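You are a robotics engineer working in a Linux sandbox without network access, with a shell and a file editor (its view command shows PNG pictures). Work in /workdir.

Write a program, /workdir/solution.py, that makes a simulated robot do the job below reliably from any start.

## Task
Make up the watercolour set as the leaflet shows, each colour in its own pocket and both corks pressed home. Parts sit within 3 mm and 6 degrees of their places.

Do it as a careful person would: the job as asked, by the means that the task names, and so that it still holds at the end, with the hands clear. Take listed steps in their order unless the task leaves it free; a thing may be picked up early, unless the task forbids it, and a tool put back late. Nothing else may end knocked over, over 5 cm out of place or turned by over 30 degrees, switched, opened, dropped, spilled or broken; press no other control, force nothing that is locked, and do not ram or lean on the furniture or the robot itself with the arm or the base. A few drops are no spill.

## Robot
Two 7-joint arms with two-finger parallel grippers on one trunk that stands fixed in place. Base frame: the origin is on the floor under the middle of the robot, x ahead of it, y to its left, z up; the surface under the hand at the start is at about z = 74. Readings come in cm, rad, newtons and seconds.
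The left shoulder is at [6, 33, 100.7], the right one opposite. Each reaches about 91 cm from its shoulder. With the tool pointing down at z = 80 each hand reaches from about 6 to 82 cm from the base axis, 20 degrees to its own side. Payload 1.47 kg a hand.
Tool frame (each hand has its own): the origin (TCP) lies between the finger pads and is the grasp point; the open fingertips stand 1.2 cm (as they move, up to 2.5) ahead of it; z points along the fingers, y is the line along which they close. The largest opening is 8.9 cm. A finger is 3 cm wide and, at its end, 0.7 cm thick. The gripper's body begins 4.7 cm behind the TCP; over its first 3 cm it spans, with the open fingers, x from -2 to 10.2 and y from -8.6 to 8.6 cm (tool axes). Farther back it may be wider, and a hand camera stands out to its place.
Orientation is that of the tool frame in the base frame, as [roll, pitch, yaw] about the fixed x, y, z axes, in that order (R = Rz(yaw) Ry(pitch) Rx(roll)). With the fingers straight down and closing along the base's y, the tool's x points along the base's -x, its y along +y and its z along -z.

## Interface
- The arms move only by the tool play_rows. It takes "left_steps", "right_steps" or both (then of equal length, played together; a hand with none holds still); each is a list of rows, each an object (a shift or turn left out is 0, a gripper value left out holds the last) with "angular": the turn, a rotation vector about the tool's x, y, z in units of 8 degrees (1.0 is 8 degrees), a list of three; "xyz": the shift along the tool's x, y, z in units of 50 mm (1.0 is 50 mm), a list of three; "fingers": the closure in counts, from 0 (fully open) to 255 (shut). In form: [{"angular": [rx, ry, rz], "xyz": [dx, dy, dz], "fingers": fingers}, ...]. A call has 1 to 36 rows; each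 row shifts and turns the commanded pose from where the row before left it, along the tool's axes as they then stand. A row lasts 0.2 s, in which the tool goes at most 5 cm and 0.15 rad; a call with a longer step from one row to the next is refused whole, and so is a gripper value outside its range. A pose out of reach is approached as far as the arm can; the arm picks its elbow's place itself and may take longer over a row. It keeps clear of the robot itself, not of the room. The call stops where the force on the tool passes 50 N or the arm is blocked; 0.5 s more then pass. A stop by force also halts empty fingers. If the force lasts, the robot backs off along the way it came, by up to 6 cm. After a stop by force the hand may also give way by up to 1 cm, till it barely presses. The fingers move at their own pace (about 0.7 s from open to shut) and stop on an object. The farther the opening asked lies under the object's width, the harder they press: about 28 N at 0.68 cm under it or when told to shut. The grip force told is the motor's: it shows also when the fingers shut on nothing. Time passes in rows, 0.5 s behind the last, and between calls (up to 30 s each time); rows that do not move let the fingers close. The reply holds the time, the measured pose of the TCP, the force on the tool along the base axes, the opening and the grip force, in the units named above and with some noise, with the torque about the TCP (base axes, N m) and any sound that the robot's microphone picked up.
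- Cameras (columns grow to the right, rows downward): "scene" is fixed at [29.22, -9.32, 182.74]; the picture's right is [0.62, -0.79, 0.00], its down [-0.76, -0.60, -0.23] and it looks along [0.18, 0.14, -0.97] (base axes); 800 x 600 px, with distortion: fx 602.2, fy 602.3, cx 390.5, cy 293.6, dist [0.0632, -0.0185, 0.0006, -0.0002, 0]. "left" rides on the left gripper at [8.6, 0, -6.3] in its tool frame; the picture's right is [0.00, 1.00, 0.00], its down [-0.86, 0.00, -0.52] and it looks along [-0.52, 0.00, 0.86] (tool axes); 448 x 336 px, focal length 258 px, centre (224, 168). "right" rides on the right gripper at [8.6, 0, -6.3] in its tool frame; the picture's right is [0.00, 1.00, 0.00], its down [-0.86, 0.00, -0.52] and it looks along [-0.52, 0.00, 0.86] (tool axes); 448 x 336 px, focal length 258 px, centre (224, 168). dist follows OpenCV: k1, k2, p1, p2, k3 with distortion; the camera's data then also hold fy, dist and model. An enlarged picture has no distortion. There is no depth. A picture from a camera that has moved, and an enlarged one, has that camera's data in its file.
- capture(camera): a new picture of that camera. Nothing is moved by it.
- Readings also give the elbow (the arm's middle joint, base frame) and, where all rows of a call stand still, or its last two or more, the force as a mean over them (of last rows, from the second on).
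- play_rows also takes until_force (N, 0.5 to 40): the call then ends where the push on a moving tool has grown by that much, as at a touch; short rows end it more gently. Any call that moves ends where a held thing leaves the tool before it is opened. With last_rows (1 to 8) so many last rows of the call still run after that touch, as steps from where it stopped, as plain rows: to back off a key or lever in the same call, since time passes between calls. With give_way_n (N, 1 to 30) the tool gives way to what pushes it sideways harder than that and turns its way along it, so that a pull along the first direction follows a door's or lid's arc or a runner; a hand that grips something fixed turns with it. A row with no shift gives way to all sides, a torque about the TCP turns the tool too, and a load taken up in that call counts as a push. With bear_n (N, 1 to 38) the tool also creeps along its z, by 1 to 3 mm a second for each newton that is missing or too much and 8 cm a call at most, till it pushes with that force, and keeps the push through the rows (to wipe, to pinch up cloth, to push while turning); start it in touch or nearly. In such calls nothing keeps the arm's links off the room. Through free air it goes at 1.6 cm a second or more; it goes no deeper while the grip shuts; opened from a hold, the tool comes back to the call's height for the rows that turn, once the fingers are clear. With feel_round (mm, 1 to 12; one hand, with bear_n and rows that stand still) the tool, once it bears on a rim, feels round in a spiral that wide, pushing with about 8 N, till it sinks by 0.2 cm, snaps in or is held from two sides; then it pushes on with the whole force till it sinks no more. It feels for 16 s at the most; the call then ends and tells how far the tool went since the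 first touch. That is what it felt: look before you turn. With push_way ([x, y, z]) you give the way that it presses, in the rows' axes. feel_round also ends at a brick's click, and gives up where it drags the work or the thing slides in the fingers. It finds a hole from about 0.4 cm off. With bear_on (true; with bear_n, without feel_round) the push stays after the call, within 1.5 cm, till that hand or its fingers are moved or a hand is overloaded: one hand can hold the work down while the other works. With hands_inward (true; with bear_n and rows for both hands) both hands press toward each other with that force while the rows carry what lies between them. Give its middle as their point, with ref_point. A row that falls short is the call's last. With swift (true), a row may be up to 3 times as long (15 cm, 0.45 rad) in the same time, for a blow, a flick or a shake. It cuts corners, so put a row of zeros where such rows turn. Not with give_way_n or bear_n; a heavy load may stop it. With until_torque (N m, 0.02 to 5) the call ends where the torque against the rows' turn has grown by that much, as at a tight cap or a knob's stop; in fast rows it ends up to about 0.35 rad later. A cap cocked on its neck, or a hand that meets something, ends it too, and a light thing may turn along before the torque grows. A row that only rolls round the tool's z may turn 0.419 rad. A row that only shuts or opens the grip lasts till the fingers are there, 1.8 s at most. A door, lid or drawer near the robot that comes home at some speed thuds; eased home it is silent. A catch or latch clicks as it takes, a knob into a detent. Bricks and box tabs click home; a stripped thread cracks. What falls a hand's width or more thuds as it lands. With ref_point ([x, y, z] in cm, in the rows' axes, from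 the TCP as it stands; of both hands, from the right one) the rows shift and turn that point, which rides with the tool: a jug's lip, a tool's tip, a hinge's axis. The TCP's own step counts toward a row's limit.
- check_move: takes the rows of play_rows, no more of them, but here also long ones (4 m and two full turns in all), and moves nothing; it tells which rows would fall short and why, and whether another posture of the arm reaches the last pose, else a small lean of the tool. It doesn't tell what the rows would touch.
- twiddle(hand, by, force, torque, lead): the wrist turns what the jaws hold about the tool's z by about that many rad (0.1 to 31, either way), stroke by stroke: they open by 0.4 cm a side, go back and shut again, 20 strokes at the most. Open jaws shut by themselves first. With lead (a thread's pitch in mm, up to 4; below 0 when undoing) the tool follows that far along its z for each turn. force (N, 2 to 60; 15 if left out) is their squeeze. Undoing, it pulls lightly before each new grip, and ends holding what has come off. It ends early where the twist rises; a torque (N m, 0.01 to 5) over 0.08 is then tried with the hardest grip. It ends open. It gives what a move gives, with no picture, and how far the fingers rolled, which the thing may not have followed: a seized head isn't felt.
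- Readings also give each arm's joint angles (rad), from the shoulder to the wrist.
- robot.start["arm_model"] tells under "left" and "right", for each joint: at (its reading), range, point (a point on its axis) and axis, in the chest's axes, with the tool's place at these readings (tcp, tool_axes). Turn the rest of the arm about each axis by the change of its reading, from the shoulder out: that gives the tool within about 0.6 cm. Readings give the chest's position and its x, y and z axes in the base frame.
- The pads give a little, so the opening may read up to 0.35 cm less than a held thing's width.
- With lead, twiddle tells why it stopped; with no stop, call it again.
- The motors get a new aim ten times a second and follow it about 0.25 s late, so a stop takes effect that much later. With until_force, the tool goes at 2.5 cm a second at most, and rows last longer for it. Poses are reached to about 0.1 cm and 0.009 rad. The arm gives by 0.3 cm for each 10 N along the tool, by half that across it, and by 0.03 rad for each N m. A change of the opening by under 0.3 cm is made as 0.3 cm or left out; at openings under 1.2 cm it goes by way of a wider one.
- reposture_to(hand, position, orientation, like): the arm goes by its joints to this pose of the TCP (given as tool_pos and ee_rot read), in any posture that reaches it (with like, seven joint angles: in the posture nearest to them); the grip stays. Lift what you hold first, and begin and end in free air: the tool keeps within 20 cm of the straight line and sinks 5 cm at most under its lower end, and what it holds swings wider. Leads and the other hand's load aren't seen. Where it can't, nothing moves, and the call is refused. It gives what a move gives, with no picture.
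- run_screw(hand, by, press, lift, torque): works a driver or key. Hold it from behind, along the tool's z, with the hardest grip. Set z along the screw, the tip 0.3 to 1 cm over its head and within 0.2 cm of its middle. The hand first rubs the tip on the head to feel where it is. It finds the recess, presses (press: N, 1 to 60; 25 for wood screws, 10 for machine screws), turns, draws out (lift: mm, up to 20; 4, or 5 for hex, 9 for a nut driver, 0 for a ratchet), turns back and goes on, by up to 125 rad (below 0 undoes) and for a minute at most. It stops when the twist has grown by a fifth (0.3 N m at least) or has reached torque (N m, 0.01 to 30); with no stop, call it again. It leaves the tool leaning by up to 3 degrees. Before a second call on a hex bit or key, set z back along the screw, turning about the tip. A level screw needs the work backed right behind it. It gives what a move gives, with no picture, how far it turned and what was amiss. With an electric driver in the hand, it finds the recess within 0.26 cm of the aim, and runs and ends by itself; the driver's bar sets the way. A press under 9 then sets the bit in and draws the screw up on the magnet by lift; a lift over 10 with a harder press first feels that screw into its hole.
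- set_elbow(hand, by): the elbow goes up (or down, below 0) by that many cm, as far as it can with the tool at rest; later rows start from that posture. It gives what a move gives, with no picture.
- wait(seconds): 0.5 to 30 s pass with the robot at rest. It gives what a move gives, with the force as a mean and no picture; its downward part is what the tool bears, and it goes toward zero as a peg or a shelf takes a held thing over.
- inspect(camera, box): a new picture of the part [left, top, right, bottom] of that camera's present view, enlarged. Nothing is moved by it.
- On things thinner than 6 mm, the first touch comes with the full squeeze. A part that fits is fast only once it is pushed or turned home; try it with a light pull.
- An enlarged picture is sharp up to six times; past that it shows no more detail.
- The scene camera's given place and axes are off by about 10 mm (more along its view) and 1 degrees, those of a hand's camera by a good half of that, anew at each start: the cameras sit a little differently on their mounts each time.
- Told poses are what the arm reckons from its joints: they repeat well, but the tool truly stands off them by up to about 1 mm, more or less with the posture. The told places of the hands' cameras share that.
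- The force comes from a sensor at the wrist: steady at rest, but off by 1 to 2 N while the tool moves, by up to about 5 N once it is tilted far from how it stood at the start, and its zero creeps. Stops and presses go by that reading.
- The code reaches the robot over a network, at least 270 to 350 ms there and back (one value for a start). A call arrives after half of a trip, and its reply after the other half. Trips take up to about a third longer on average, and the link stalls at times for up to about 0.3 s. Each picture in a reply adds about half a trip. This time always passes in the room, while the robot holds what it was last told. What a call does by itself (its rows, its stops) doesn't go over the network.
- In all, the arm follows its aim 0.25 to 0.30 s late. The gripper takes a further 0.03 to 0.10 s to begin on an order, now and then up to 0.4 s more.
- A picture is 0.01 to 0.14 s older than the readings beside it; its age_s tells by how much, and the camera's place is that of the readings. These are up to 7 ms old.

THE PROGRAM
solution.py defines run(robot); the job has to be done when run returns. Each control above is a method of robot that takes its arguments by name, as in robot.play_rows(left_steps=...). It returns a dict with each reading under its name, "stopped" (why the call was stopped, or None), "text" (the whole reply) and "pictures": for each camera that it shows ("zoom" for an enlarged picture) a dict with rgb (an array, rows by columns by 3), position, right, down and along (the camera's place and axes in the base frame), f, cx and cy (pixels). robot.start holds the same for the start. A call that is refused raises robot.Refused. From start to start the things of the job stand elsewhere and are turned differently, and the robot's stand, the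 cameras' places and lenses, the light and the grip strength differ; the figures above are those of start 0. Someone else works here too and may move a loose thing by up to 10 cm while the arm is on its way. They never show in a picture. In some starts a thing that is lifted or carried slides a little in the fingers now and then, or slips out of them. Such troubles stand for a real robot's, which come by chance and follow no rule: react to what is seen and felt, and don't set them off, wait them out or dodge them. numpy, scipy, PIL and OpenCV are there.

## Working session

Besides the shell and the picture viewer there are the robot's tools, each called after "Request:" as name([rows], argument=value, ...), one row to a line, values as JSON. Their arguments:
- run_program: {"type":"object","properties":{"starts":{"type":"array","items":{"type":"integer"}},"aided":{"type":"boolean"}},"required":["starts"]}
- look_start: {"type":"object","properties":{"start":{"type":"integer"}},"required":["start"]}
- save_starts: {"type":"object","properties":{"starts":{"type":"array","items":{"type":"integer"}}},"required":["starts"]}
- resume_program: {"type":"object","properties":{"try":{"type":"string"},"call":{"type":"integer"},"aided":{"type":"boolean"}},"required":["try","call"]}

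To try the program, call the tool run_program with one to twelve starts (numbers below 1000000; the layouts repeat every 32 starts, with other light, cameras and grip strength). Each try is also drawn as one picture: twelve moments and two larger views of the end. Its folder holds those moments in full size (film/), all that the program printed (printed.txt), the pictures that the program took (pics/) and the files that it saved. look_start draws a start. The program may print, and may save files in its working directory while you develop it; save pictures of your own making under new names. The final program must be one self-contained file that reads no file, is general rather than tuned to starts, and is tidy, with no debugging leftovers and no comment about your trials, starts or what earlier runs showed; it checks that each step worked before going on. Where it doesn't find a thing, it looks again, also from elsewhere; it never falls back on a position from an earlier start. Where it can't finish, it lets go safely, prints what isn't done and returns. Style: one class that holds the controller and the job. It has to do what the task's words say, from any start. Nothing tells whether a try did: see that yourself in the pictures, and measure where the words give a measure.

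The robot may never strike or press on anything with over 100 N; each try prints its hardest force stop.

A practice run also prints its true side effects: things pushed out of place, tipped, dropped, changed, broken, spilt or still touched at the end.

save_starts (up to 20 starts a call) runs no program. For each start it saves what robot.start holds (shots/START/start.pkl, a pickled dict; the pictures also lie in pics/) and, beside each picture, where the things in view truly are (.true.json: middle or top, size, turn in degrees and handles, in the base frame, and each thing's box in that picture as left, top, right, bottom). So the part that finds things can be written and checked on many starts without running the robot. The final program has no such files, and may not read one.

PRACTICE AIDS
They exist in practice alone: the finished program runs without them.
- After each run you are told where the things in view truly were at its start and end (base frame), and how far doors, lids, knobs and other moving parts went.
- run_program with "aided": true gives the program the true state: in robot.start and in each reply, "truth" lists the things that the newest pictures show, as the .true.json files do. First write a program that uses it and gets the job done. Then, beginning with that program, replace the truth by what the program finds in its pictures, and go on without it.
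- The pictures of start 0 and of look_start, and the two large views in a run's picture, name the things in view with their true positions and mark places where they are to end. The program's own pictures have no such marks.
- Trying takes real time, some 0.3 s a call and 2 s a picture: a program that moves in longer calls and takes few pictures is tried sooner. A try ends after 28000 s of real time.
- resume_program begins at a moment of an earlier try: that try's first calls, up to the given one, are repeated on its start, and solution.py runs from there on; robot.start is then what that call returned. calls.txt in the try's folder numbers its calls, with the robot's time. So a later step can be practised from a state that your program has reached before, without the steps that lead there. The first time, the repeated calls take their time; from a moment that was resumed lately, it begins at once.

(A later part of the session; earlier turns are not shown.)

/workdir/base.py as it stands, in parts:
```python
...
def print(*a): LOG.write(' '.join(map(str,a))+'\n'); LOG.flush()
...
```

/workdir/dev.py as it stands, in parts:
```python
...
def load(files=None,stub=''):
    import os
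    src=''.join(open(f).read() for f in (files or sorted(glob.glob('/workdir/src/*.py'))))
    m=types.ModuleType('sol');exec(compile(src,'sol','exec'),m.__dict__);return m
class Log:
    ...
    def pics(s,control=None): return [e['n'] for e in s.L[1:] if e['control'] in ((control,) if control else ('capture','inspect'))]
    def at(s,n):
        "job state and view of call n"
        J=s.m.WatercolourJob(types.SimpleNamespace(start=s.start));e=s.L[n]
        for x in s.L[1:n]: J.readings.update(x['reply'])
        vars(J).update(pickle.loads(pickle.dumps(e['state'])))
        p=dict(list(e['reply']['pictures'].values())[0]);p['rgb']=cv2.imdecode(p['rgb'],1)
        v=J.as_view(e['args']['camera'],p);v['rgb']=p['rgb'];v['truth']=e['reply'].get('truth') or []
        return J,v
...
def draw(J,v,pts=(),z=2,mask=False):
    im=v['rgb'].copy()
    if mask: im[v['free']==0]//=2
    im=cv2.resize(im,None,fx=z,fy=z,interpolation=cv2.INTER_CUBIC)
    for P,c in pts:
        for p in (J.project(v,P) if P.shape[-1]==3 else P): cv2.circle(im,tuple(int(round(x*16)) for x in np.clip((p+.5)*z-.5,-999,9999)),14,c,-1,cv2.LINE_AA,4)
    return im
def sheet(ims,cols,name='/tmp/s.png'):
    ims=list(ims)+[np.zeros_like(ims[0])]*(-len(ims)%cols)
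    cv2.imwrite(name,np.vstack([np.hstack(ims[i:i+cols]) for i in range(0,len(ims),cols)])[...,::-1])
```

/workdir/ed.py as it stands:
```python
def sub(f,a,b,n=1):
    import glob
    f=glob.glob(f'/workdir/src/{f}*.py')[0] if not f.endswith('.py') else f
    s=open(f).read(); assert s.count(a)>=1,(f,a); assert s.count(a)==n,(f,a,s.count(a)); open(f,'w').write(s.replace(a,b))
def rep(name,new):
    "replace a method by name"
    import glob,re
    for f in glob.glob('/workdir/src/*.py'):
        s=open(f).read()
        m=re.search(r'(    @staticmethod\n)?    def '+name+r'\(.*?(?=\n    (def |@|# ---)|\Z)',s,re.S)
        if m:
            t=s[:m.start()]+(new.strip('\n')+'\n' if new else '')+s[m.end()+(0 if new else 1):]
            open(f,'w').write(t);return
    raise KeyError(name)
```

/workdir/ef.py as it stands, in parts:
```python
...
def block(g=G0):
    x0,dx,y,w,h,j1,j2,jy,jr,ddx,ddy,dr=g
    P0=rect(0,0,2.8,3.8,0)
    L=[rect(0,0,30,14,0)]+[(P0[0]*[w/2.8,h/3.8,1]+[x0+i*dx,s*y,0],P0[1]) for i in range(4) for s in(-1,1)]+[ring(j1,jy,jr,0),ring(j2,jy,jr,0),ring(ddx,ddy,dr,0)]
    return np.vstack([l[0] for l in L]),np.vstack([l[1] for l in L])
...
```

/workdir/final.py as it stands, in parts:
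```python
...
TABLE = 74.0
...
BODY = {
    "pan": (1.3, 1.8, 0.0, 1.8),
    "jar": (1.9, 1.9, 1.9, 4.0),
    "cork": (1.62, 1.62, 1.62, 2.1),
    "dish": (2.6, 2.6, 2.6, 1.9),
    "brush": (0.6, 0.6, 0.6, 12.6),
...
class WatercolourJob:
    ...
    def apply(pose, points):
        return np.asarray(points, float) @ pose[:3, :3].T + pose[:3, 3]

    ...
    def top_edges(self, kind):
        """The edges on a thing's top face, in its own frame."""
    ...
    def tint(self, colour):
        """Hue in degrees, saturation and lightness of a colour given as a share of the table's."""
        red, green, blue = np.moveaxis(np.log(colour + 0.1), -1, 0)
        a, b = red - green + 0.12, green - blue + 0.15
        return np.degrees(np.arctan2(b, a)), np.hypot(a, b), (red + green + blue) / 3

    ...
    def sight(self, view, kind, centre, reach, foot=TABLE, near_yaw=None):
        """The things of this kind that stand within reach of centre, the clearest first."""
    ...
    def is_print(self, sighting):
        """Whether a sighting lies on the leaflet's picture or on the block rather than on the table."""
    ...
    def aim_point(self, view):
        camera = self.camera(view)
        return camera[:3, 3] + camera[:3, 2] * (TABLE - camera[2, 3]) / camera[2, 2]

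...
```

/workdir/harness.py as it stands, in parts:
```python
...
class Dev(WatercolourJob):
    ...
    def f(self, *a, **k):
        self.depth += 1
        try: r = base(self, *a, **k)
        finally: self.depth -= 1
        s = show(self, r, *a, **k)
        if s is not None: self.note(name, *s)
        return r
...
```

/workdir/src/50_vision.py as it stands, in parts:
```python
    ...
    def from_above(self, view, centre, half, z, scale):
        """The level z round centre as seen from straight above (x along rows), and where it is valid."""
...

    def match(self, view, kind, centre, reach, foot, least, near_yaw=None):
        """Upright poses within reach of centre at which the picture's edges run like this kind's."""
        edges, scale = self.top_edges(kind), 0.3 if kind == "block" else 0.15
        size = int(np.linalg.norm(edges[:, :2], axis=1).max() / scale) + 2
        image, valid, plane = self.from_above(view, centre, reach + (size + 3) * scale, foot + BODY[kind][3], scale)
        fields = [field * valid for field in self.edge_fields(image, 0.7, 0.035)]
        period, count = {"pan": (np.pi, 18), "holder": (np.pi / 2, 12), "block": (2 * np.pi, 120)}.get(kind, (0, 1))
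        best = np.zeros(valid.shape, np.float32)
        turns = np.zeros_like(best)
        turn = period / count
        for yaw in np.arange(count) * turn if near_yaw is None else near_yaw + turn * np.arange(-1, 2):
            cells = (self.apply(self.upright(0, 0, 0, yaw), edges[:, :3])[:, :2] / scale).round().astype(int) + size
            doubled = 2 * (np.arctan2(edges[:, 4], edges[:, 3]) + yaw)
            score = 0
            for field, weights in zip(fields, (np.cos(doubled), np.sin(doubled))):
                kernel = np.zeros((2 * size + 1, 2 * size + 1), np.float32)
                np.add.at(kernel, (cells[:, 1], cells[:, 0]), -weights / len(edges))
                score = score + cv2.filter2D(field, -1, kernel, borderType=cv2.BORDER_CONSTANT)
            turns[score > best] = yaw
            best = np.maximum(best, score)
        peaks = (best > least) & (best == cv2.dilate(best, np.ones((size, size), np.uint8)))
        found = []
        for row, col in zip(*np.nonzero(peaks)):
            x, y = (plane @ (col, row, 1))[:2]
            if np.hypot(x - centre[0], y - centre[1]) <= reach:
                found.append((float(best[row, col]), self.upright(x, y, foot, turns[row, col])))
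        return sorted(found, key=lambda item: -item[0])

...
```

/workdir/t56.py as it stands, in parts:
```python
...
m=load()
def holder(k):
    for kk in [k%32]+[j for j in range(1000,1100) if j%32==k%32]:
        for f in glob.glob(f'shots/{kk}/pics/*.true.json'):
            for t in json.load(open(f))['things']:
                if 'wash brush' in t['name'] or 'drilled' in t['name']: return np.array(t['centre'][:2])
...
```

```bash
cd /workdir && python3 - <<'E'
from ed import *
sub('50','''    def match(self, view, kind,''','''    def brush_map(self, view, centre, half, scale):
        """For each spot round centre, from 0 to 1, how plainly a brush stands there: a red handle under dark hair."""
        hue, saturation, lightness = self.tint(view["image"] / self.table_colour[view["hand"]])
        red = (abs(hue - 14) < 22) & (saturation > 0.3)
        view = dict(view, image=np.dstack([red, ~red & (lightness < -0.55)]).astype(np.float32))

        def share(channel, *heights):
            return np.mean([self.from_above(view, centre, half, TABLE + z, scale)[0][..., channel] for z in heights], 0)

        handle = share(0, 3.3, 4.0, 5.0, 6.0, 7.0, 7.8) - 0.5 * share(0, 1.0, 1.6)
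        return cv2.GaussianBlur(np.maximum(handle, 0) * share(1, 10.6, 11.2, 11.8), (0, 0), 0.25 / scale)

    def match(self, view, kind,''')
sub('50','''        image, valid, plane = self.from_above(view, centre, reach + (size + 3) * scale, foot + BODY[kind][3], scale)
''','''        half = reach + (size + 3) * scale
        image, valid, plane = self.from_above(view, centre, half, foot + BODY[kind][3], scale)
''')
sub('50','''        peaks = (best > least)''','''        if kind == "holder":        # its top can be much like the table
            best += 0.4 * self.brush_map(view, centre, half, scale)
        peaks = (best > least)''')
E
cat > t57.py <<'E'
from t56 import *
R=[]
runs=[f.split('/')[1] for f in sorted(glob.glob('runs/*/log.pkl')) if int(f.split('/')[1][:3])>=19]
for run in runs[int(sys.argv[1])::2]:
    G=Log(run,m);k=int(run.split('start')[1]);T=holder(k);ps=G.pics('capture');late=G.at(ps[30])[0]
    r=[int(l[1:].split()[0]) for l in open(f'runs/{run}/out.txt') if 'observe' in l and 'holder' in l]
    for n in ps[:18]+r[-1:]:
        J,v=G.at(n);J.table_colour=late.table_colour;J.block=late.block;J.leaflet=late.leaflet
        if n>20: J.mount_error=late.mount_error
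        c=J.aim_point(v) if n in ps[:18] else T
        for s in J.sight(v,'holder',c,36 if n in ps[:18] else 9):
            if not J.is_print(s): R.append((k,n,s['score'],s['merit'],np.linalg.norm(s['pose'][:2,3]-T),n not in ps[:18]))
pickle.dump(R,open(f'/tmp/h{sys.argv[1]}.pkl','wb'))
E
cat > t58.py <<'E'
import pickle,numpy as np
np.set_printoptions(suppress=True,precision=2,linewidth=200)
k,n,sc,me,d,close=np.array(pickle.load(open('/tmp/h0.pkl','rb'))+pickle.load(open('/tmp/h1.pkl','rb'))).T
true=(d<2)&(n<20)|(d<.7);false=d>4
print(len(k),true.sum(),'score',np.percentile(sc[true],[0,5,25,50]))
print('false top',np.c_[k,n,sc,me][false][np.argsort(sc[false])[-5:]].tolist());print('near',np.c_[k,n,sc,me,d][~true&~false].round(2).tolist())
print('best per run',np.sort([sc[true&(k==a)&(n<20)].max(initial=0) for a in np.unique(k)]))
print('count',np.sort([(true&(k==a)&(close==0)).sum() for a in np.unique(k)]))
print('close',np.sort(sc[(close>0)&true]),np.sort(d[(close>0)&true]))
E
python3 t57.py 0 & python3 t57.py 1; wait; python3 t58.py
```

```text
306 238 score [0.42 0.46 0.62 0.74]
false top [[55.0, 21.0, 0.5106424689292908, 0.275584824501522], [15.0, 40.0, 0.538875937461853, 0.32470729565009093], [68.0, 8.0, 0.541242241859436, 0.4532903775572777], [1090.0, 44.0, 0.54701167345047, 0.3008564203977585], [1002.0, 23.0, 0.7514459490776062, 0.5166190899908543]]
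near [[65.0, 10.0, 0.49, 0.29, 2.25], [65.0, 12.0, 0.62, 0.51, 2.04]]
best per run [0.67 0.68 0.69 0.71 0.71 0.71 0.73 0.75 0.76 0.77 0.78 0.78 0.78 0.79 0.79 0.8  0.8  0.81 0.81 0.83 0.85 0.86 0.88 0.88 0.89 0.91 0.96 1.   1.02 1.02 1.03 1.06 1.09 1.11 1.11]
count [ 2  2  2  2  3  3  3  3  3  4  4  4  4  5  5  5  5  5  5  5  6  6  7  7  7  7  8  8  9  9  9  9 10 10 19]
close [0.55 0.67 0.7  0.7  0.72 0.75 0.76 0.77 0.78 0.78 0.78 0.79 0.79 0.8  0.81 0.81 0.82 0.82 0.82 0.83 0.83 0.86 0.86 0.87 0.88 0.89 0.89 0.91 0.91 0.92 0.92 0.93 0.95] [0.   0.01 0.02 0.02 0.02 0.03 0.04 0.04 0.05 0.05 0.06 0.07 0.07 0.07 0.09 0.09 0.1  0.1  0.1  0.1  0.11 0.11 0.11 0.12 0.15 0.15 0.2  0.26 0.45 0.5  0.55 0.57 0.64]
```

```bash
cd /workdir && cat > t59.py <<'E'
from t56 import *
k,n,sc,me,d,close=np.array(pickle.load(open('/tmp/h0.pkl','rb'))+pickle.load(open('/tmp/h1.pkl','rb'))).T
sel=np.flatnonzero((close>0)&(d>.25)&(d<4)|(d>4)&(sc>.7));ims=[]
for i in sel:
    run=sorted(glob.glob(f'runs/0[12][0179]_start{int(k[i])}'))[-1].split('/')[1];G=Log(run,m);J,v=G.at(int(n[i]));T=holder(int(k[i]))
    late=G.at(G.pics('capture')[30])[0];J.table_colour=late.table_colour
    if close[i]:
        s=J.sight(v,'holder',T,9)[0];mm=J.match(v,'holder',T,9,74,.42)[0]
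        print(run,n[i],round(d[i],2),s['pose'][:2,3]-T,mm[1][:2,3]-T,s['score'],s['merit'])
    else: s=J.sight(v,'holder',J.aim_point(v),36)[0];print(run,s['pose'][:2,3],J.block[:2,3])
    ims.append(draw(J,v,[(J.apply(s['pose'],J.top_edges('holder')[:,:3]),(255,0,0)),(J.apply(s['pose'],np.linspace(3,13,11)[:,None]*m.UP),(0,255,0))],z=1))
sheet(ims,4)
E
python3 t59.py
```

```text
019_start48 261.0 0.5 [0.48 0.13] [0.6  0.15] 0.7754644155502319 0.6397581428289413
021_start65 255.0 0.64 [ 0.09 -0.63] [ 0.15 -0.6 ] 0.5531806349754333 0.366189997800639
021_start69 281.0 0.26 [ 0.09 -0.24] [ 0.15 -0.3 ] 0.7759888172149658 0.7080897957086563
021_start85 318.0 0.57 [ 0.37 -0.44] [ 0.45 -0.3 ] 0.6969597339630127 0.47915981709957123
027_start1002 [ 60.19 -35.31] [ 55.   -11.84]
021_start75 314.0 0.45 [ 0.45 -0.05] [0.45 0.  ] 0.6738846898078918 0.480142841488123
027_start1054 245.0 0.55 [0.46 0.29] [0.45 0.15] 0.8183766007423401 0.6342418655753136
```

View /tmp/s.png

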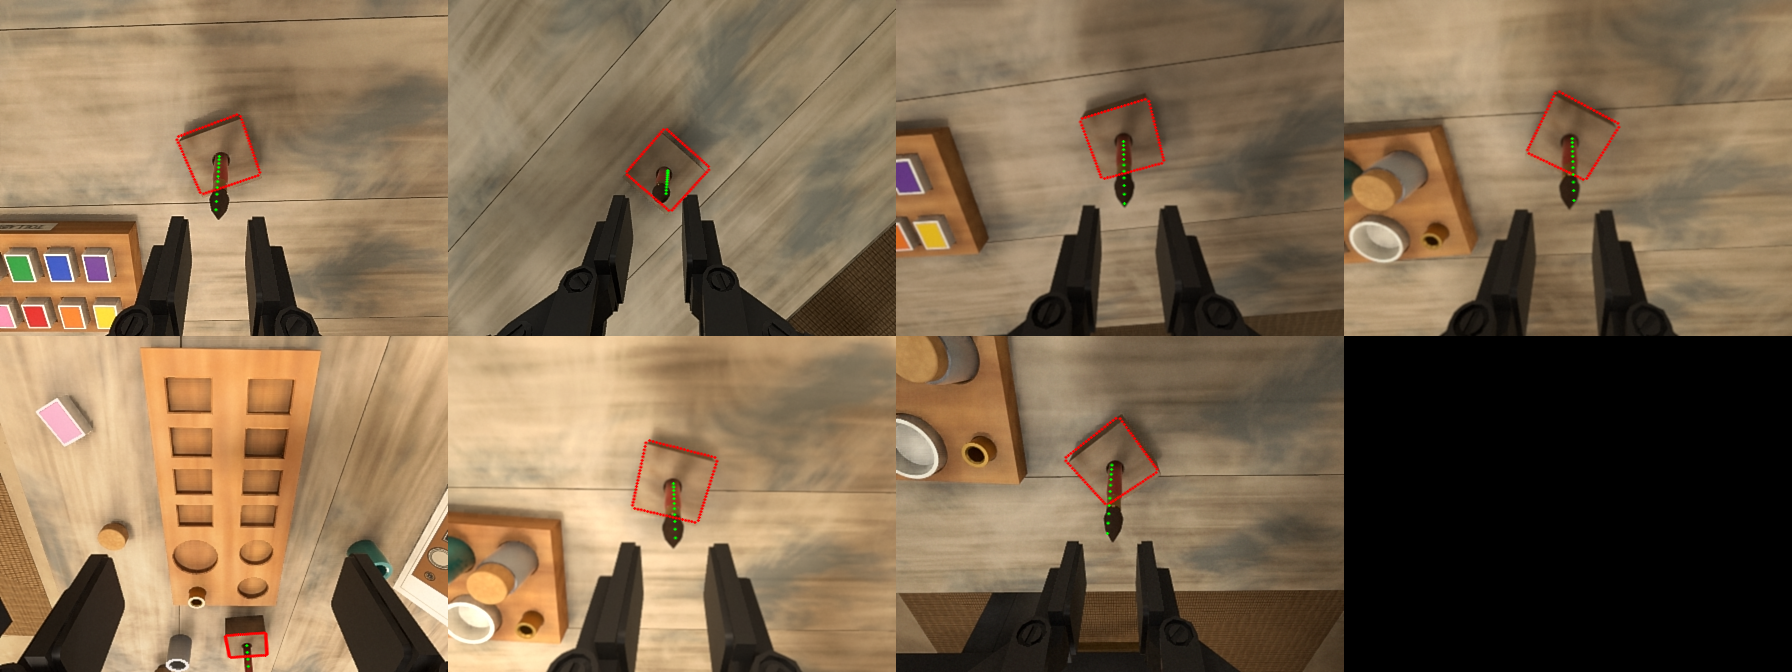

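```bash
cd /workdir; ls; wc -l src/*.py; cat build.sh
```

```text
__pycache__
base.py
build.sh
cal0.pkl
ck.py
dev.py
drag.py
drop.py
ds.sh
e1.py
e2.py
e3.py
e4.py
e5.py
e50.py
e51.py
e52.py
e53.py
e54.py
e55.py
e56.py
e57.py
e6.py
ed.py
ef.py
final.py
harness.py
lib0.py
pics
rows.pkl
runs
shots
sm.sh
solution.py
src
src_v012
src_v020
start0
t1.py
t10.py
t11.py
t12.py
t13.py
t14.py
t15.py
t16.py
t17.py
t18.py
t19.py
t2.py
t20.py
t21.py
t22.py
t23.py
t24.py
t25.py
t26.py
t27.py
t28.py
t29.py
t3.py
t30.py
t31.py
t32.py
t33.py
t34.py
t35.py
t36.py
t37.py
t38.py
t39.py
t4.py
t40.py
t41.py
t42.py
t43.py
t44.py
t45.py
t46.py
t47.py
t48.py
t49.py
t5.py
t50.py
t51.py
t52.py
t53.py
t54.py
t55.py
t56.py
t57.py
t58.py
t59.py
t6.py
t7.py
t8.py
t9.py
    88 src/10_head.py
    26 src/20_init.py
   131 src/30_geom.py
   196 src/40_motion.py
   171 src/50_vision.py
   277 src/60_find.py
   190 src/70_plan.py
   267 src/75_fallen.py
   518 src/80_job.py
     4 src/90_run.py
  1868 total
#!/bin/bash
cd /workdir; cat src/*.py > final.py
if [ "$1" = final ]; then cp final.py solution.py; else cat final.py harness.py $1 > solution.py; fi
python3 -m py_compile solution.py
```

```bash
cd /workdir; cat src/10_head.py src/20_init.py src/30_geom.py src/40_motion.py
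```

```text
"""Makes up the watercolour set as its leaflet shows.

Lengths are in cm, angles in rad. A pose is a 4 x 4 matrix in the base frame. A thing's own frame
has its origin in the middle of its foot. A stance (x, y, z, heading, tilt) is a pose of a tool:
the hand camera lies toward the heading, and the tilt swings the fingers that way.
"""
import itertools

import cv2
import numpy as np
from scipy.optimize import least_squares
from scipy.spatial.transform import Rotation

TABLE = 74.0
TABLE_EDGE = 30.0       # the table begins about so far ahead
SIDE = {"left": 1, "right": -1}
UP = np.array([0.0, 0.0, 1.0])

# The hand camera in its tool's frame: right, down, along and place.
MOUNT = np.array([[0, -0.85628, -0.51651, 8.6], [1, 0, 0, 0], [0, -0.51651, 0.85628, -6.3], [0, 0, 0, 1]])

# Per kind: half length, half width, corner radius and height of the body.
BODY = {
    "pan": (1.3, 1.8, 0.0, 1.8),
    "jar": (1.9, 1.9, 1.9, 4.0),
    "cork": (1.62, 1.62, 1.62, 2.1),
    "dish": (2.6, 2.6, 2.6, 1.9),
    "brush": (0.6, 0.6, 0.6, 12.6),
    "holder": (3.0, 3.0, 0.0, 3.0),
    "socket": (1.0, 1.0, 1.0, 1.6),
    "block": (15.0, 7.0, 0.0, 2.6),
}

# The round parts as stacks of cylinders: radius, lower end and upper end.
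CYLINDERS = {
    "jar": ((1.88, 0.0, 3.9),),
    "cork": ((1.15, 0.0, 0.9), (1.59, 0.9, 2.1)),
    "dish": ((2.6, 0.0, 1.9),),
    "brush": ((0.58, 0.0, 9.6), (0.5, 9.6, 11.2)),
}

# The leaflet's steps in their order: each part's kind and where its foot belongs on the block.
PARTS = {
    "yellow pan": ("pan", (-11.6, 3.4, 1.8)),
    "orange pan": ("pan", (-7.6, 3.4, 1.8)),
    "red pan": ("pan", (-3.6, 3.4, 1.8)),
    "pink pan": ("pan", (0.4, 3.4, 1.8)),
    "purple pan": ("pan", (-11.6, -3.4, 1.8)),
    "blue pan": ("pan", (-7.6, -3.4, 1.8)),
    "green pan": ("pan", (-3.6, -3.4, 1.8)),
    "black pan": ("pan", (0.4, -3.4, 1.8)),
    "teal jar": ("jar", (5.6, 3.6, 1.8)),
    "grey jar": ("jar", (11.6, 3.6, 1.8)),
    "first cork": ("cork", (5.6, 3.6, 4.9)),
    "second cork": ("cork", (11.6, 3.6, 4.9)),
    "dish": ("dish", (6.4, -3.6, 1.8)),
    "brush": ("brush", (12.4, -3.6, 1.8)),
}
CORKED = {"first cork": "teal jar", "second cork": "grey jar"}

# What a thing's top looks like beside the table: its kind, hue in degrees (None: no hue), and the
# bounds of its saturation, its lightness and how much lighter its second zone is (natural logs).
LOOKS = {
    "yellow pan": ("pan", 85, (0.35, 3.5), (-1.0, 0.8), (-0.2, 1.3)),
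    "orange pan": ("pan", 48, (0.35, 3.0), (-1.2, 0.6), (0.08, 1.4)),
    "red pan": ("pan", 2, (0.35, 3.0), (-1.5, 0.4), (0.1, 1.8)),
    "pink pan": ("pan", -32, (0.2, 1.2), (-0.5, 0.9), (-0.3, 0.7)),
    "purple pan": ("pan", -66, (0.25, 2.5), (-1.4, 0.5), (-0.1, 1.7)),
    "blue pan": ("pan", -108, (0.3, 2.5), (-1.4, 0.5), (0.0, 1.7)),
    "green pan": ("pan", 145, (0.3, 3.0), (-1.4, 0.4), (0.1, 1.7)),
    "black pan": ("pan", None, (0.0, 0.2), (-2.0, 0.1), (0.2, 2.4)),
    "teal jar": ("jar", 180, (0.12, 2.0), (-1.2, 0.9), (-2.6, -0.25)),
    "grey jar": ("jar", None, (0.0, 0.2), (-0.9, 0.6), (-2.6, -0.25)),
    "cork": ("cork", 61, (0.27, 1.1), (-0.8, 0.6), (-0.5, 0.7)),
    "dish": ("dish", None, (0.0, 0.18), (-0.25, 1.0), (-1.2, -0.06)),
    "holder": ("holder", 48, (0.0, 0.45), (-1.0, 0.4), (-2.4, -0.1)),
    "block": ("block", 53, (0.28, 1.1), (-1.0, 0.6), (-1.0, 1.0)),
}

# The leaflet's board: half its width, its height, and how far it leans back for each cm up.
LEAFLET_HALF, LEAFLET_HEIGHT, LEAFLET_LEAN = 21.0, 26.5, 0.505

ARM_LENGTH = 64.6       # shoulder to wrist, all but stretched
POCKET_DEPTH = {"pan": 0.8, "jar": 0.8, "dish": 0.8, "cork": 0.9, "brush": 2.4}
GRIP_HEIGHT = {"pan": 0.95, "jar": 1.6, "dish": 0.95, "cork": 1.1, "brush": 6.4}
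RISE = {"pan": 5.0, "jar": 5.0, "dish": 5.0, "cork": 5.0, "brush": 8.0}
MOST_TILT = {"pan": 30, "jar": 42, "dish": 30, "cork": 24, "brush": 42}
LOW_TILTS = np.radians(np.arange(-33, 52, 6))       # with the fingertips at the table, the hand clears it at these


class WatercolourJob:
    """Finds the parts with the hand cameras and puts them into the block, one at a time."""

    def __init__(self, robot):
        self.robot = robot
        self.readings = dict(robot.start)
        self.bias = {hand: np.zeros(3) for hand in SIDE}   # the camera's reckoning less the arm's
        self.command = {hand: self.told_pose(hand) for hand in SIDE}
        self.stance = {}
        self.home_angles = {}
        self.told_offset = {hand: self.camera_offset(hand) for hand in SIDE}
        self.mount_error = {hand: np.eye(4) for hand in SIDE}
        self.table_colour = {}
        self.block = None
        self.leaflet = None
        self.table_outline = None
        self.loose = {}         # name: pose, of what stands on the table
        self.astray = {}        # name: where it was last, of the parts that may lie anyhow
        self.lying = {}         # name: pose, of those that were found but couldn't be taken
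        self.misses = dict.fromkeys(PARTS, 0)       # grips in a row that came to nothing
        self.tries = dict.fromkeys(itertools.product(PARTS, SIDE), 0)
        self.placed = set()
        self.held = None        # name and pose in the tool's frame
        self.hand = None        # the hand that is out over the table

    # ------------------------------------------------------------------ geometry

    @staticmethod
    def pose(place=(0, 0, 0), turn=(0, 0, 0)):
        """The pose with this place and this rotation vector."""
        result = np.eye(4)
        result[:3, :3] = cv2.Rodrigues(np.array(turn, float))[0]
        result[:3, 3] = place
        return result

    @staticmethod
    def apply(pose, points):
        return np.asarray(points, float) @ pose[:3, :3].T + pose[:3, 3]

    @staticmethod
    def yaw(pose):
        return np.arctan2(pose[1, 0], pose[0, 0])

    @staticmethod
    def wrap(angle, period=2 * np.pi):
        return (angle + period / 2) % period - period / 2

    def upright(self, x, y, z, yaw=0.0):
        return self.pose((x, y, z), (0, 0, yaw))

    def tool_pose(self, stance):
        x, y, z, heading, tilt = stance
        return self.upright(x, y, z, heading) @ self.pose(turn=(0, -tilt, 0)) @ np.diag([1.0, -1, -1, 1])

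    @staticmethod
    def ring(radius, z, x=0.0, y=0.0, count=36):
        """Points on a level circle, each with its tangent."""
        a = np.arange(count) * 2 * np.pi / count
        return np.c_[x + radius * np.cos(a), y + radius * np.sin(a), z + 0 * a, -np.sin(a), np.cos(a), 0 * a]

    @staticmethod
    def rectangle(half_x, half_y, z, x=0.0, y=0.0, step=0.3):
        """Points on a level rectangle, each with its tangent."""
        rows = []
        for sign in (-1, 1):
            rows += [(x + sign * half_x, y + t, z, 0, sign, 0)
                     for t in np.linspace(0.25 - half_y, half_y - 0.25, int(2 * half_y / step))]
            rows += [(x + t, y + sign * half_y, z, -sign, 0, 0)
                     for t in np.linspace(0.25 - half_x, half_x - 0.25, int(2 * half_x / step))]
        return np.array(rows)

    def top_edges(self, kind):
        """The edges on a thing's top face, in its own frame."""
        top = BODY[kind][3]
        if kind == "pan":
            return self.rectangle(1.1, 1.6, top)
        if kind == "jar":
            return np.vstack([self.ring(1.75, top), self.ring(1.36, top)])
        if kind == "cork":
            return self.ring(1.58, top)
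        if kind == "dish":
            return np.vstack([self.ring(2.62, top), self.ring(2.3, top)])
        if kind == "holder":
            return self.rectangle(3.0, 3.0, top)
        edges = [self.rectangle(15.0, 7.0, top, step=0.5)]
        for part, (x, y, _) in PARTS.values():
            half_x, half_y = BODY[part][0] + 0.09, BODY[part][1] + 0.09
            if part == "pan":
                edges.append(self.rectangle(half_x, half_y, top, x, y, 0.4))
            elif part in ("jar", "dish"):
                edges.append(self.ring(half_x, top, x, y))
        return np.vstack(edges)

    def load_edges(self, kind, camera):
        """The edges of a held part that a camera at this place sees, all in the part's own frame."""
        def facing(edges, sign=1):
            toward = camera[:2] - edges[:, :2]
            cosine = (edges[:, 4] * toward[:, 0] - edges[:, 3] * toward[:, 1]) / np.linalg.norm(toward, axis=1)
            return edges[sign * (cosine - 0.15) > 0]

        def rings(*sizes):
            return np.vstack([self.ring(radius, z, count=48) for radius, z in sizes])

        if kind == "pan":
            foot, rim, paint = (self.rectangle(1.3 - inset, 1.8 - inset, z, step=0.2)
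                                for inset, z in ((0.025, 0.025), (0.04, 1.775), (0.2, 1.8)))
            return np.vstack([facing(foot), facing(rim, -1), paint])
        if kind == "jar":
            return np.vstack([facing(rings((1.89, 0))), rings((1.75, 4.0), (1.36, 4.0))])
        if kind == "dish":
            return np.vstack([facing(rings((2.59, 0.02))), rings((2.6, 1.9), (2.3, 1.9))])
        if kind == "cork":
            return np.vstack([facing(rings((1.585, 0.91))), facing(rings((1.54, 2.1)), -1)])
        sides = [(0, y, z, 0, 0, 1) for y in (-0.59, 0.59) for z in np.arange(0.4, 4.5, 0.25)]
        arcs = rings((0.58, 0), (0.56, 8.0), (0.56, 9.6))
        return np.vstack([sides, arcs[arcs[:, 0] > 0.3]])

    def outline(self, kind, camera):
        """All edges of a part that a camera at this place sees, in the part's own frame."""
        def lines(spots, low, high):
            return np.array([(x, y, z, 0, 0, 1) for x, y in spots for z in np.arange(low + 0.2, high, 0.35)])

        if kind == "pan":
            corners = itertools.product((-1.28, 1.28), (-1.78, 1.78))
            edges = [self.rectangle(1.28, 1.78, z, step=0.4) for z in (0.0, 1.8)]
            edges += [lines(corners, 0.0, 1.8), self.rectangle(1.1, 1.6, 1.8, step=0.6)]
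        else:
            mouth = {"jar": 1.36, "dish": 2.3}.get(kind)
            edges = [self.ring(mouth, CYLINDERS[kind][0][2], count=24)] if mouth else []
            for radius, low, high in CYLINDERS[kind]:
                spread = np.arccos(radius / max(np.linalg.norm(camera[:2]), radius))
                sides = np.arctan2(camera[1], camera[0]) + np.array([-spread, spread])
                edges += [self.ring(radius, z, count=int(16 * radius)) for z in (low, high)]
                edges.append(lines(radius * np.c_[np.cos(sides), np.sin(sides)], low, high))
        edges = np.vstack(edges)
        toward = camera - edges[:, :3]
        toward /= np.linalg.norm(toward, axis=1, keepdims=True)
        x, y, z = (edges[:, None, :3] + np.geomspace(0.1, 3, 6)[:, None] * toward[:, None]).T
        if kind == "pan":
            inside = (abs(x) < 1.27) & (abs(y) < 1.77) & (abs(z - 0.9) < 0.89)
        else:
            inside = np.any([(np.hypot(x, y) < radius - 0.01) & (low + 0.01 < z) & (z < high - 0.01)
                             for radius, low, high in CYLINDERS[kind]], 0)
        return edges[~inside.any(0)]

    def hull(self, kind):
        """Points round the foot and the top of a thing's body, in its own frame."""
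        half_x, half_y, radius, top = BODY[kind]
        if not radius:
            return np.array(list(itertools.product((-half_x, 0, half_x), (-half_y, 0, half_y), (0, top))))
        foot = [(radius, 0)]
        if kind == "cork":
            (neck, _, shoulder), _ = CYLINDERS[kind]
            foot = [(neck, 0), (radius, shoulder)]
        return np.vstack([self.ring(*size, count=12)[:, :3] for size in (*foot, (radius, top))])

    # ------------------------------------------------------------------ moving

    def call(self, control, **arguments):
        reply = getattr(self.robot, control)(**arguments)
        self.readings.update(reply)
        return reply

    def told_pose(self, hand):
        turn = Rotation.from_euler("xyz", self.readings[hand + "_ee_rot"]).as_rotvec()
        return self.pose(self.readings[hand + "_tool_pos"] + self.bias[hand], turn)

    def opening(self, hand):
        return self.readings[hand + "_opening"]

    @staticmethod
    def fingertip(opening):
        """How far the fingertips stand ahead of the TCP at this opening."""
        return np.sqrt(5.5 ** 2 - (opening / 2 - 0.9) ** 2) - 3.0

    @staticmethod
    def counts(opening):
        return int(np.clip(round(255 * (1 - opening / 8.9)), 0, 255))

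    @staticmethod
    def between(stances, step, turn):
        """The way through these stances in steps of at most step cm and turn rad, without the first."""
        way = []
        for a, b in itertools.pairwise(np.array(stances, float)):
            count = int(max(np.linalg.norm((b - a)[:3]) / step, np.linalg.norm((b - a)[3:]) / turn)) + 1
            way += list(np.linspace(a, b, count + 1)[1:])
        return way

    @staticmethod
    def turn_between(a, b):
        """The rotation vector, in the axes of pose a, that leads to pose b."""
        return Rotation.from_matrix(a[:3, :3].T @ b[:3, :3]).as_rotvec()

    def play(self, hand, poses, opening=None, give=0.4, **options):
        """Plays rows through these poses. Tells whether the call ran through and the tool got within give."""
        start = self.command[hand]
        shift, turn = (np.linalg.inv(start) @ poses[0])[:3, 3], self.turn_between(start, poses[0])
        count = int(max(np.linalg.norm(shift) / 4.9, np.linalg.norm(turn) / 0.145)) + 1
        poses = [start @ self.pose(shift * k / count, turn * k / count) for k in range(1, count)] + poses
        for first in range(0, len(poses), 36):
            chain = [self.command[hand]] + poses[first:first + 36]
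            rows = [{"xyz": ((np.linalg.inv(a) @ b)[:3, 3] / 5).tolist(),
                     "angular": (np.degrees(self.turn_between(a, b)) / 8).tolist()}
                    for a, b in itertools.pairwise(chain)]
            if opening is not None:
                rows[0]["fingers"] = self.counts(opening)
            stopped = self.call("play_rows", **{hand + "_steps": rows}, **options)["stopped"]
            told = self.told_pose(hand)
            if stopped or np.linalg.norm(told[:3, 3] - chain[-1][:3, 3]) > give:
                self.resume_from(hand, told, chain, "until_force" in options and "as was asked" in str(stopped))
                return False
            self.command[hand] = chain[-1]
        return True

    def resume_from(self, hand, told, chain, on_line):
        """After a call that ended early, takes the commanded pose to be where the tool got."""
        place, way = told[:3, 3], (chain[-1] - chain[0])[:3, 3]
        if on_line:
            place = chain[0][:3, 3] + way * ((place - chain[0][:3, 3]) @ way) / (way @ way)
        if max(np.linalg.norm(self.turn_between(chain[0], pose)) for pose in chain) < 0.001:
            self.stance[hand] = np.r_[place, self.stance[hand][3:]]
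            self.command[hand] = self.pose(place - chain[0][:3, 3]) @ chain[0]
        else:
            outward = self.outward(hand, place)
            heading = outward + self.wrap(np.arctan2(told[0, 1], -told[1, 1]) - outward)
            self.stance[hand], self.command[hand] = np.r_[place, heading, np.arctan2(told[2, 0], -told[2, 2])], told

    def move(self, hand, *stances, step=4.0, **options):
        """Moves the tool in straight lines through these stances."""
        way = self.between([self.stance[hand], *stances], step, 0.13)
        if not self.play(hand, [self.tool_pose(stance) for stance in way], **options):
            return False
        self.stance[hand] = way[-1]
        return True

    def shift(self, hand, by, **options):
        return self.move(hand, self.stance[hand] + np.r_[by, 0, 0], **options)

    def grip(self, hand, opening):
        self.call("play_rows", **{hand + "_steps": [{"fingers": self.counts(opening)}]})

    def touch_down(self, hand, depth, force):
        """Lowers the tool gently by up to depth. Tells whether it met something."""
        return not self.shift(hand, -depth * UP, step=0.12, until_force=force)

    def joint_frames(self, hand, angles):
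        """The tool's pose, and each joint's axis with a point on it, at these joint angles."""
        model = self.robot.start["arm_model"][hand]
        frame, points, axes = self.pose(self.robot.start["chest position"]), [], []
        for axis, point, reading, angle in zip(model["axis"], model["point"], model["at"], angles):
            points.append(self.apply(frame, point))
            axes.append(frame[:3, :3] @ axis)
            turn = self.pose(turn=np.multiply(axis, angle - reading))
            turn[:3, 3] = point - turn[:3, :3] @ point
            frame = frame @ turn
        tool = self.pose(model["tcp"])
        tool[:3, :3] = np.transpose(model["tool_axes"])
        return frame @ tool, np.array(points), np.array(axes)

    def ease(self, hand, angles, stances):
        """Follows these stances as the arm does, by the least joint motion. Gives the least room that the
        joints keep to their ends, to a folded elbow and to a straight wrist."""
        low, high = np.transpose(self.robot.start["arm_model"][hand]["range"])
        low[5], high[3], least = 0.0, 3.0, np.inf
        for stance in self.between(stances, 3.0, 0.1):
            goal, (tool, points, axes) = self.tool_pose(stance), self.joint_frames(hand, angles)
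            slopes = np.vstack([np.cross(axes, tool[:3, 3] - points).T / 100, axes.T])
            error = np.r_[(goal - tool)[:3, 3] / 100, tool[:3, :3] @ self.turn_between(tool, goal)]
            angles = angles + slopes.T @ np.linalg.solve(slopes @ slopes.T + 1e-4 * np.eye(6), error)
            least = min(least, *(angles - low), *(high - angles))
        return least

    def shoulder(self, hand):
        return np.add(self.robot.start["chest position"], self.robot.start["arm_model"][hand]["point"][0])

    def home(self, hand):
        return np.array([50.0, 48.0 * SIDE[hand], 108.0, 0.0, 0.0])

    def take_posture(self, hand, swing):
        """Takes the arm home by its joints, with the elbow swung outward by so much from straight up."""
        goal = self.tool_pose(self.home(hand))

        def misfit(angles):
            tool, points, _ = self.joint_frames(hand, angles)
            arm, elbow = points[4] - points[0], points[3] - points[0]
            outward = np.cross(UP, arm) * SIDE[hand]
            upward = np.cross(arm, outward) * SIDE[hand] / np.linalg.norm(arm)
            swung = np.arctan2(elbow @ outward, elbow @ upward)
            return np.r_[tool[:3, 3] - goal[:3, 3], 10 * (tool - goal)[:3, :3].ravel(), 10 * (swung - swing)]

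        like = self.home_angles[hand] = least_squares(misfit, [-1.5, 0.6, 1.6, 1.7, -0.5, 1.4, 0.3]).x
        try:
            self.call("reposture_to", hand=hand, position=goal[:3, 3].tolist(), like=like.tolist(),
                      orientation=Rotation.from_matrix(goal[:3, :3]).as_euler("xyz").tolist())
        except self.robot.Refused:
            return False
        self.command[hand], self.stance[hand] = goal, self.home(hand)
        return True

    def get_ready(self, hand):
        """Lifts the tool well clear of everything and takes it home, in a posture that leaves all joints room."""
        start = self.told_pose(hand)
        self.command[hand], self.stance[hand] = start, np.array([45, 40 * SIDE[hand], 110, 0, 0.0])
        corners = [(*start[:3, 3], 0, 0), (*start[:2, 3], 110, 0, 0), self.stance[hand]]
        self.play(hand, [self.pose(s[:3] - start[:3, 3]) @ start for s in self.between(corners, 4.0, 1.0)])
        for swing in (0.6, 0.3, 0.6, 0.8, 0.6, 0.15, 0.6):
            if self.take_posture(hand, swing) and swing == 0.6:
                return
        self.move(hand, self.home(hand))

    def use(self, hand, *stances):
        """Makes this the hand that is out over the table (None: neither), in a fit posture for these stances."""
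        if self.hand not in (None, hand):
            other = self.hand
            self.travel(other, self.home(other))
            if self.readings[other + "_joint angles"][1] < 0.2:
                self.get_ready(other)
        self.hand = hand
        if stances and not self.held:
            now = self.ease(hand, self.readings[hand + "_joint angles"], [self.stance[hand], *stances])
            if now < 0.2 and self.ease(hand, self.home_angles[hand], [self.home(hand), *stances]) > now + 0.1:
                self.get_ready(hand)

    def travel(self, hand, goal, opening=None):
        """Takes the tool to a stance along a way that keeps it and its load clear of everything."""
        for last_try in (bool(self.held), True):
            way = self.find_way(hand, self.stance[hand], np.array(goal), max(self.opening(hand), opening or 0))
            if way is not None and self.move(hand, *way, opening=opening, step=3.0 if self.held else 4.5):
                return True
            if last_try:
                return False
            self.get_ready(hand)

    def look(self, hand, at=None):
        """A picture from the hand's camera; with at, enlarged to just take in these points."""
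        if at is None:
            view = self.as_view(hand, self.call("capture", camera=hand)["pictures"][hand])
            self.bias[hand] += 0.3 * (view["tool"] - self.told_pose(hand))[:3, 3]
            off = (view["tool"] - self.command[hand])[:3, 3]
            off -= 0.6 * np.clip(off, -0.08, 0.08)
            self.command[hand] = self.pose(off) @ self.command[hand]
            self.stance[hand] = self.stance[hand] + np.r_[off, 0, 0]
            return view
        lens = self.robot.start["pictures"][hand]
        local = self.apply(np.linalg.inv(self.told_pose(hand) @ MOUNT @ self.mount_error[hand]), at)
        pixels = local[:, :2] / local[:, 2:] * lens["f"] + (lens["cx"], lens["cy"])
        size = np.array(lens["rgb"].shape[1::-1])
        half = size * min(0.5, ((np.ptp(pixels, axis=0) / 2 + 16) / size).max())
        middle = np.clip((pixels.min(0) + pixels.max(0)) / 2, half, size - half)
        box = np.r_[middle - half, middle + half].round().astype(int).tolist()
        return self.as_view(hand, self.call("inspect", camera=hand, box=box)["pictures"]["zoom"])
```

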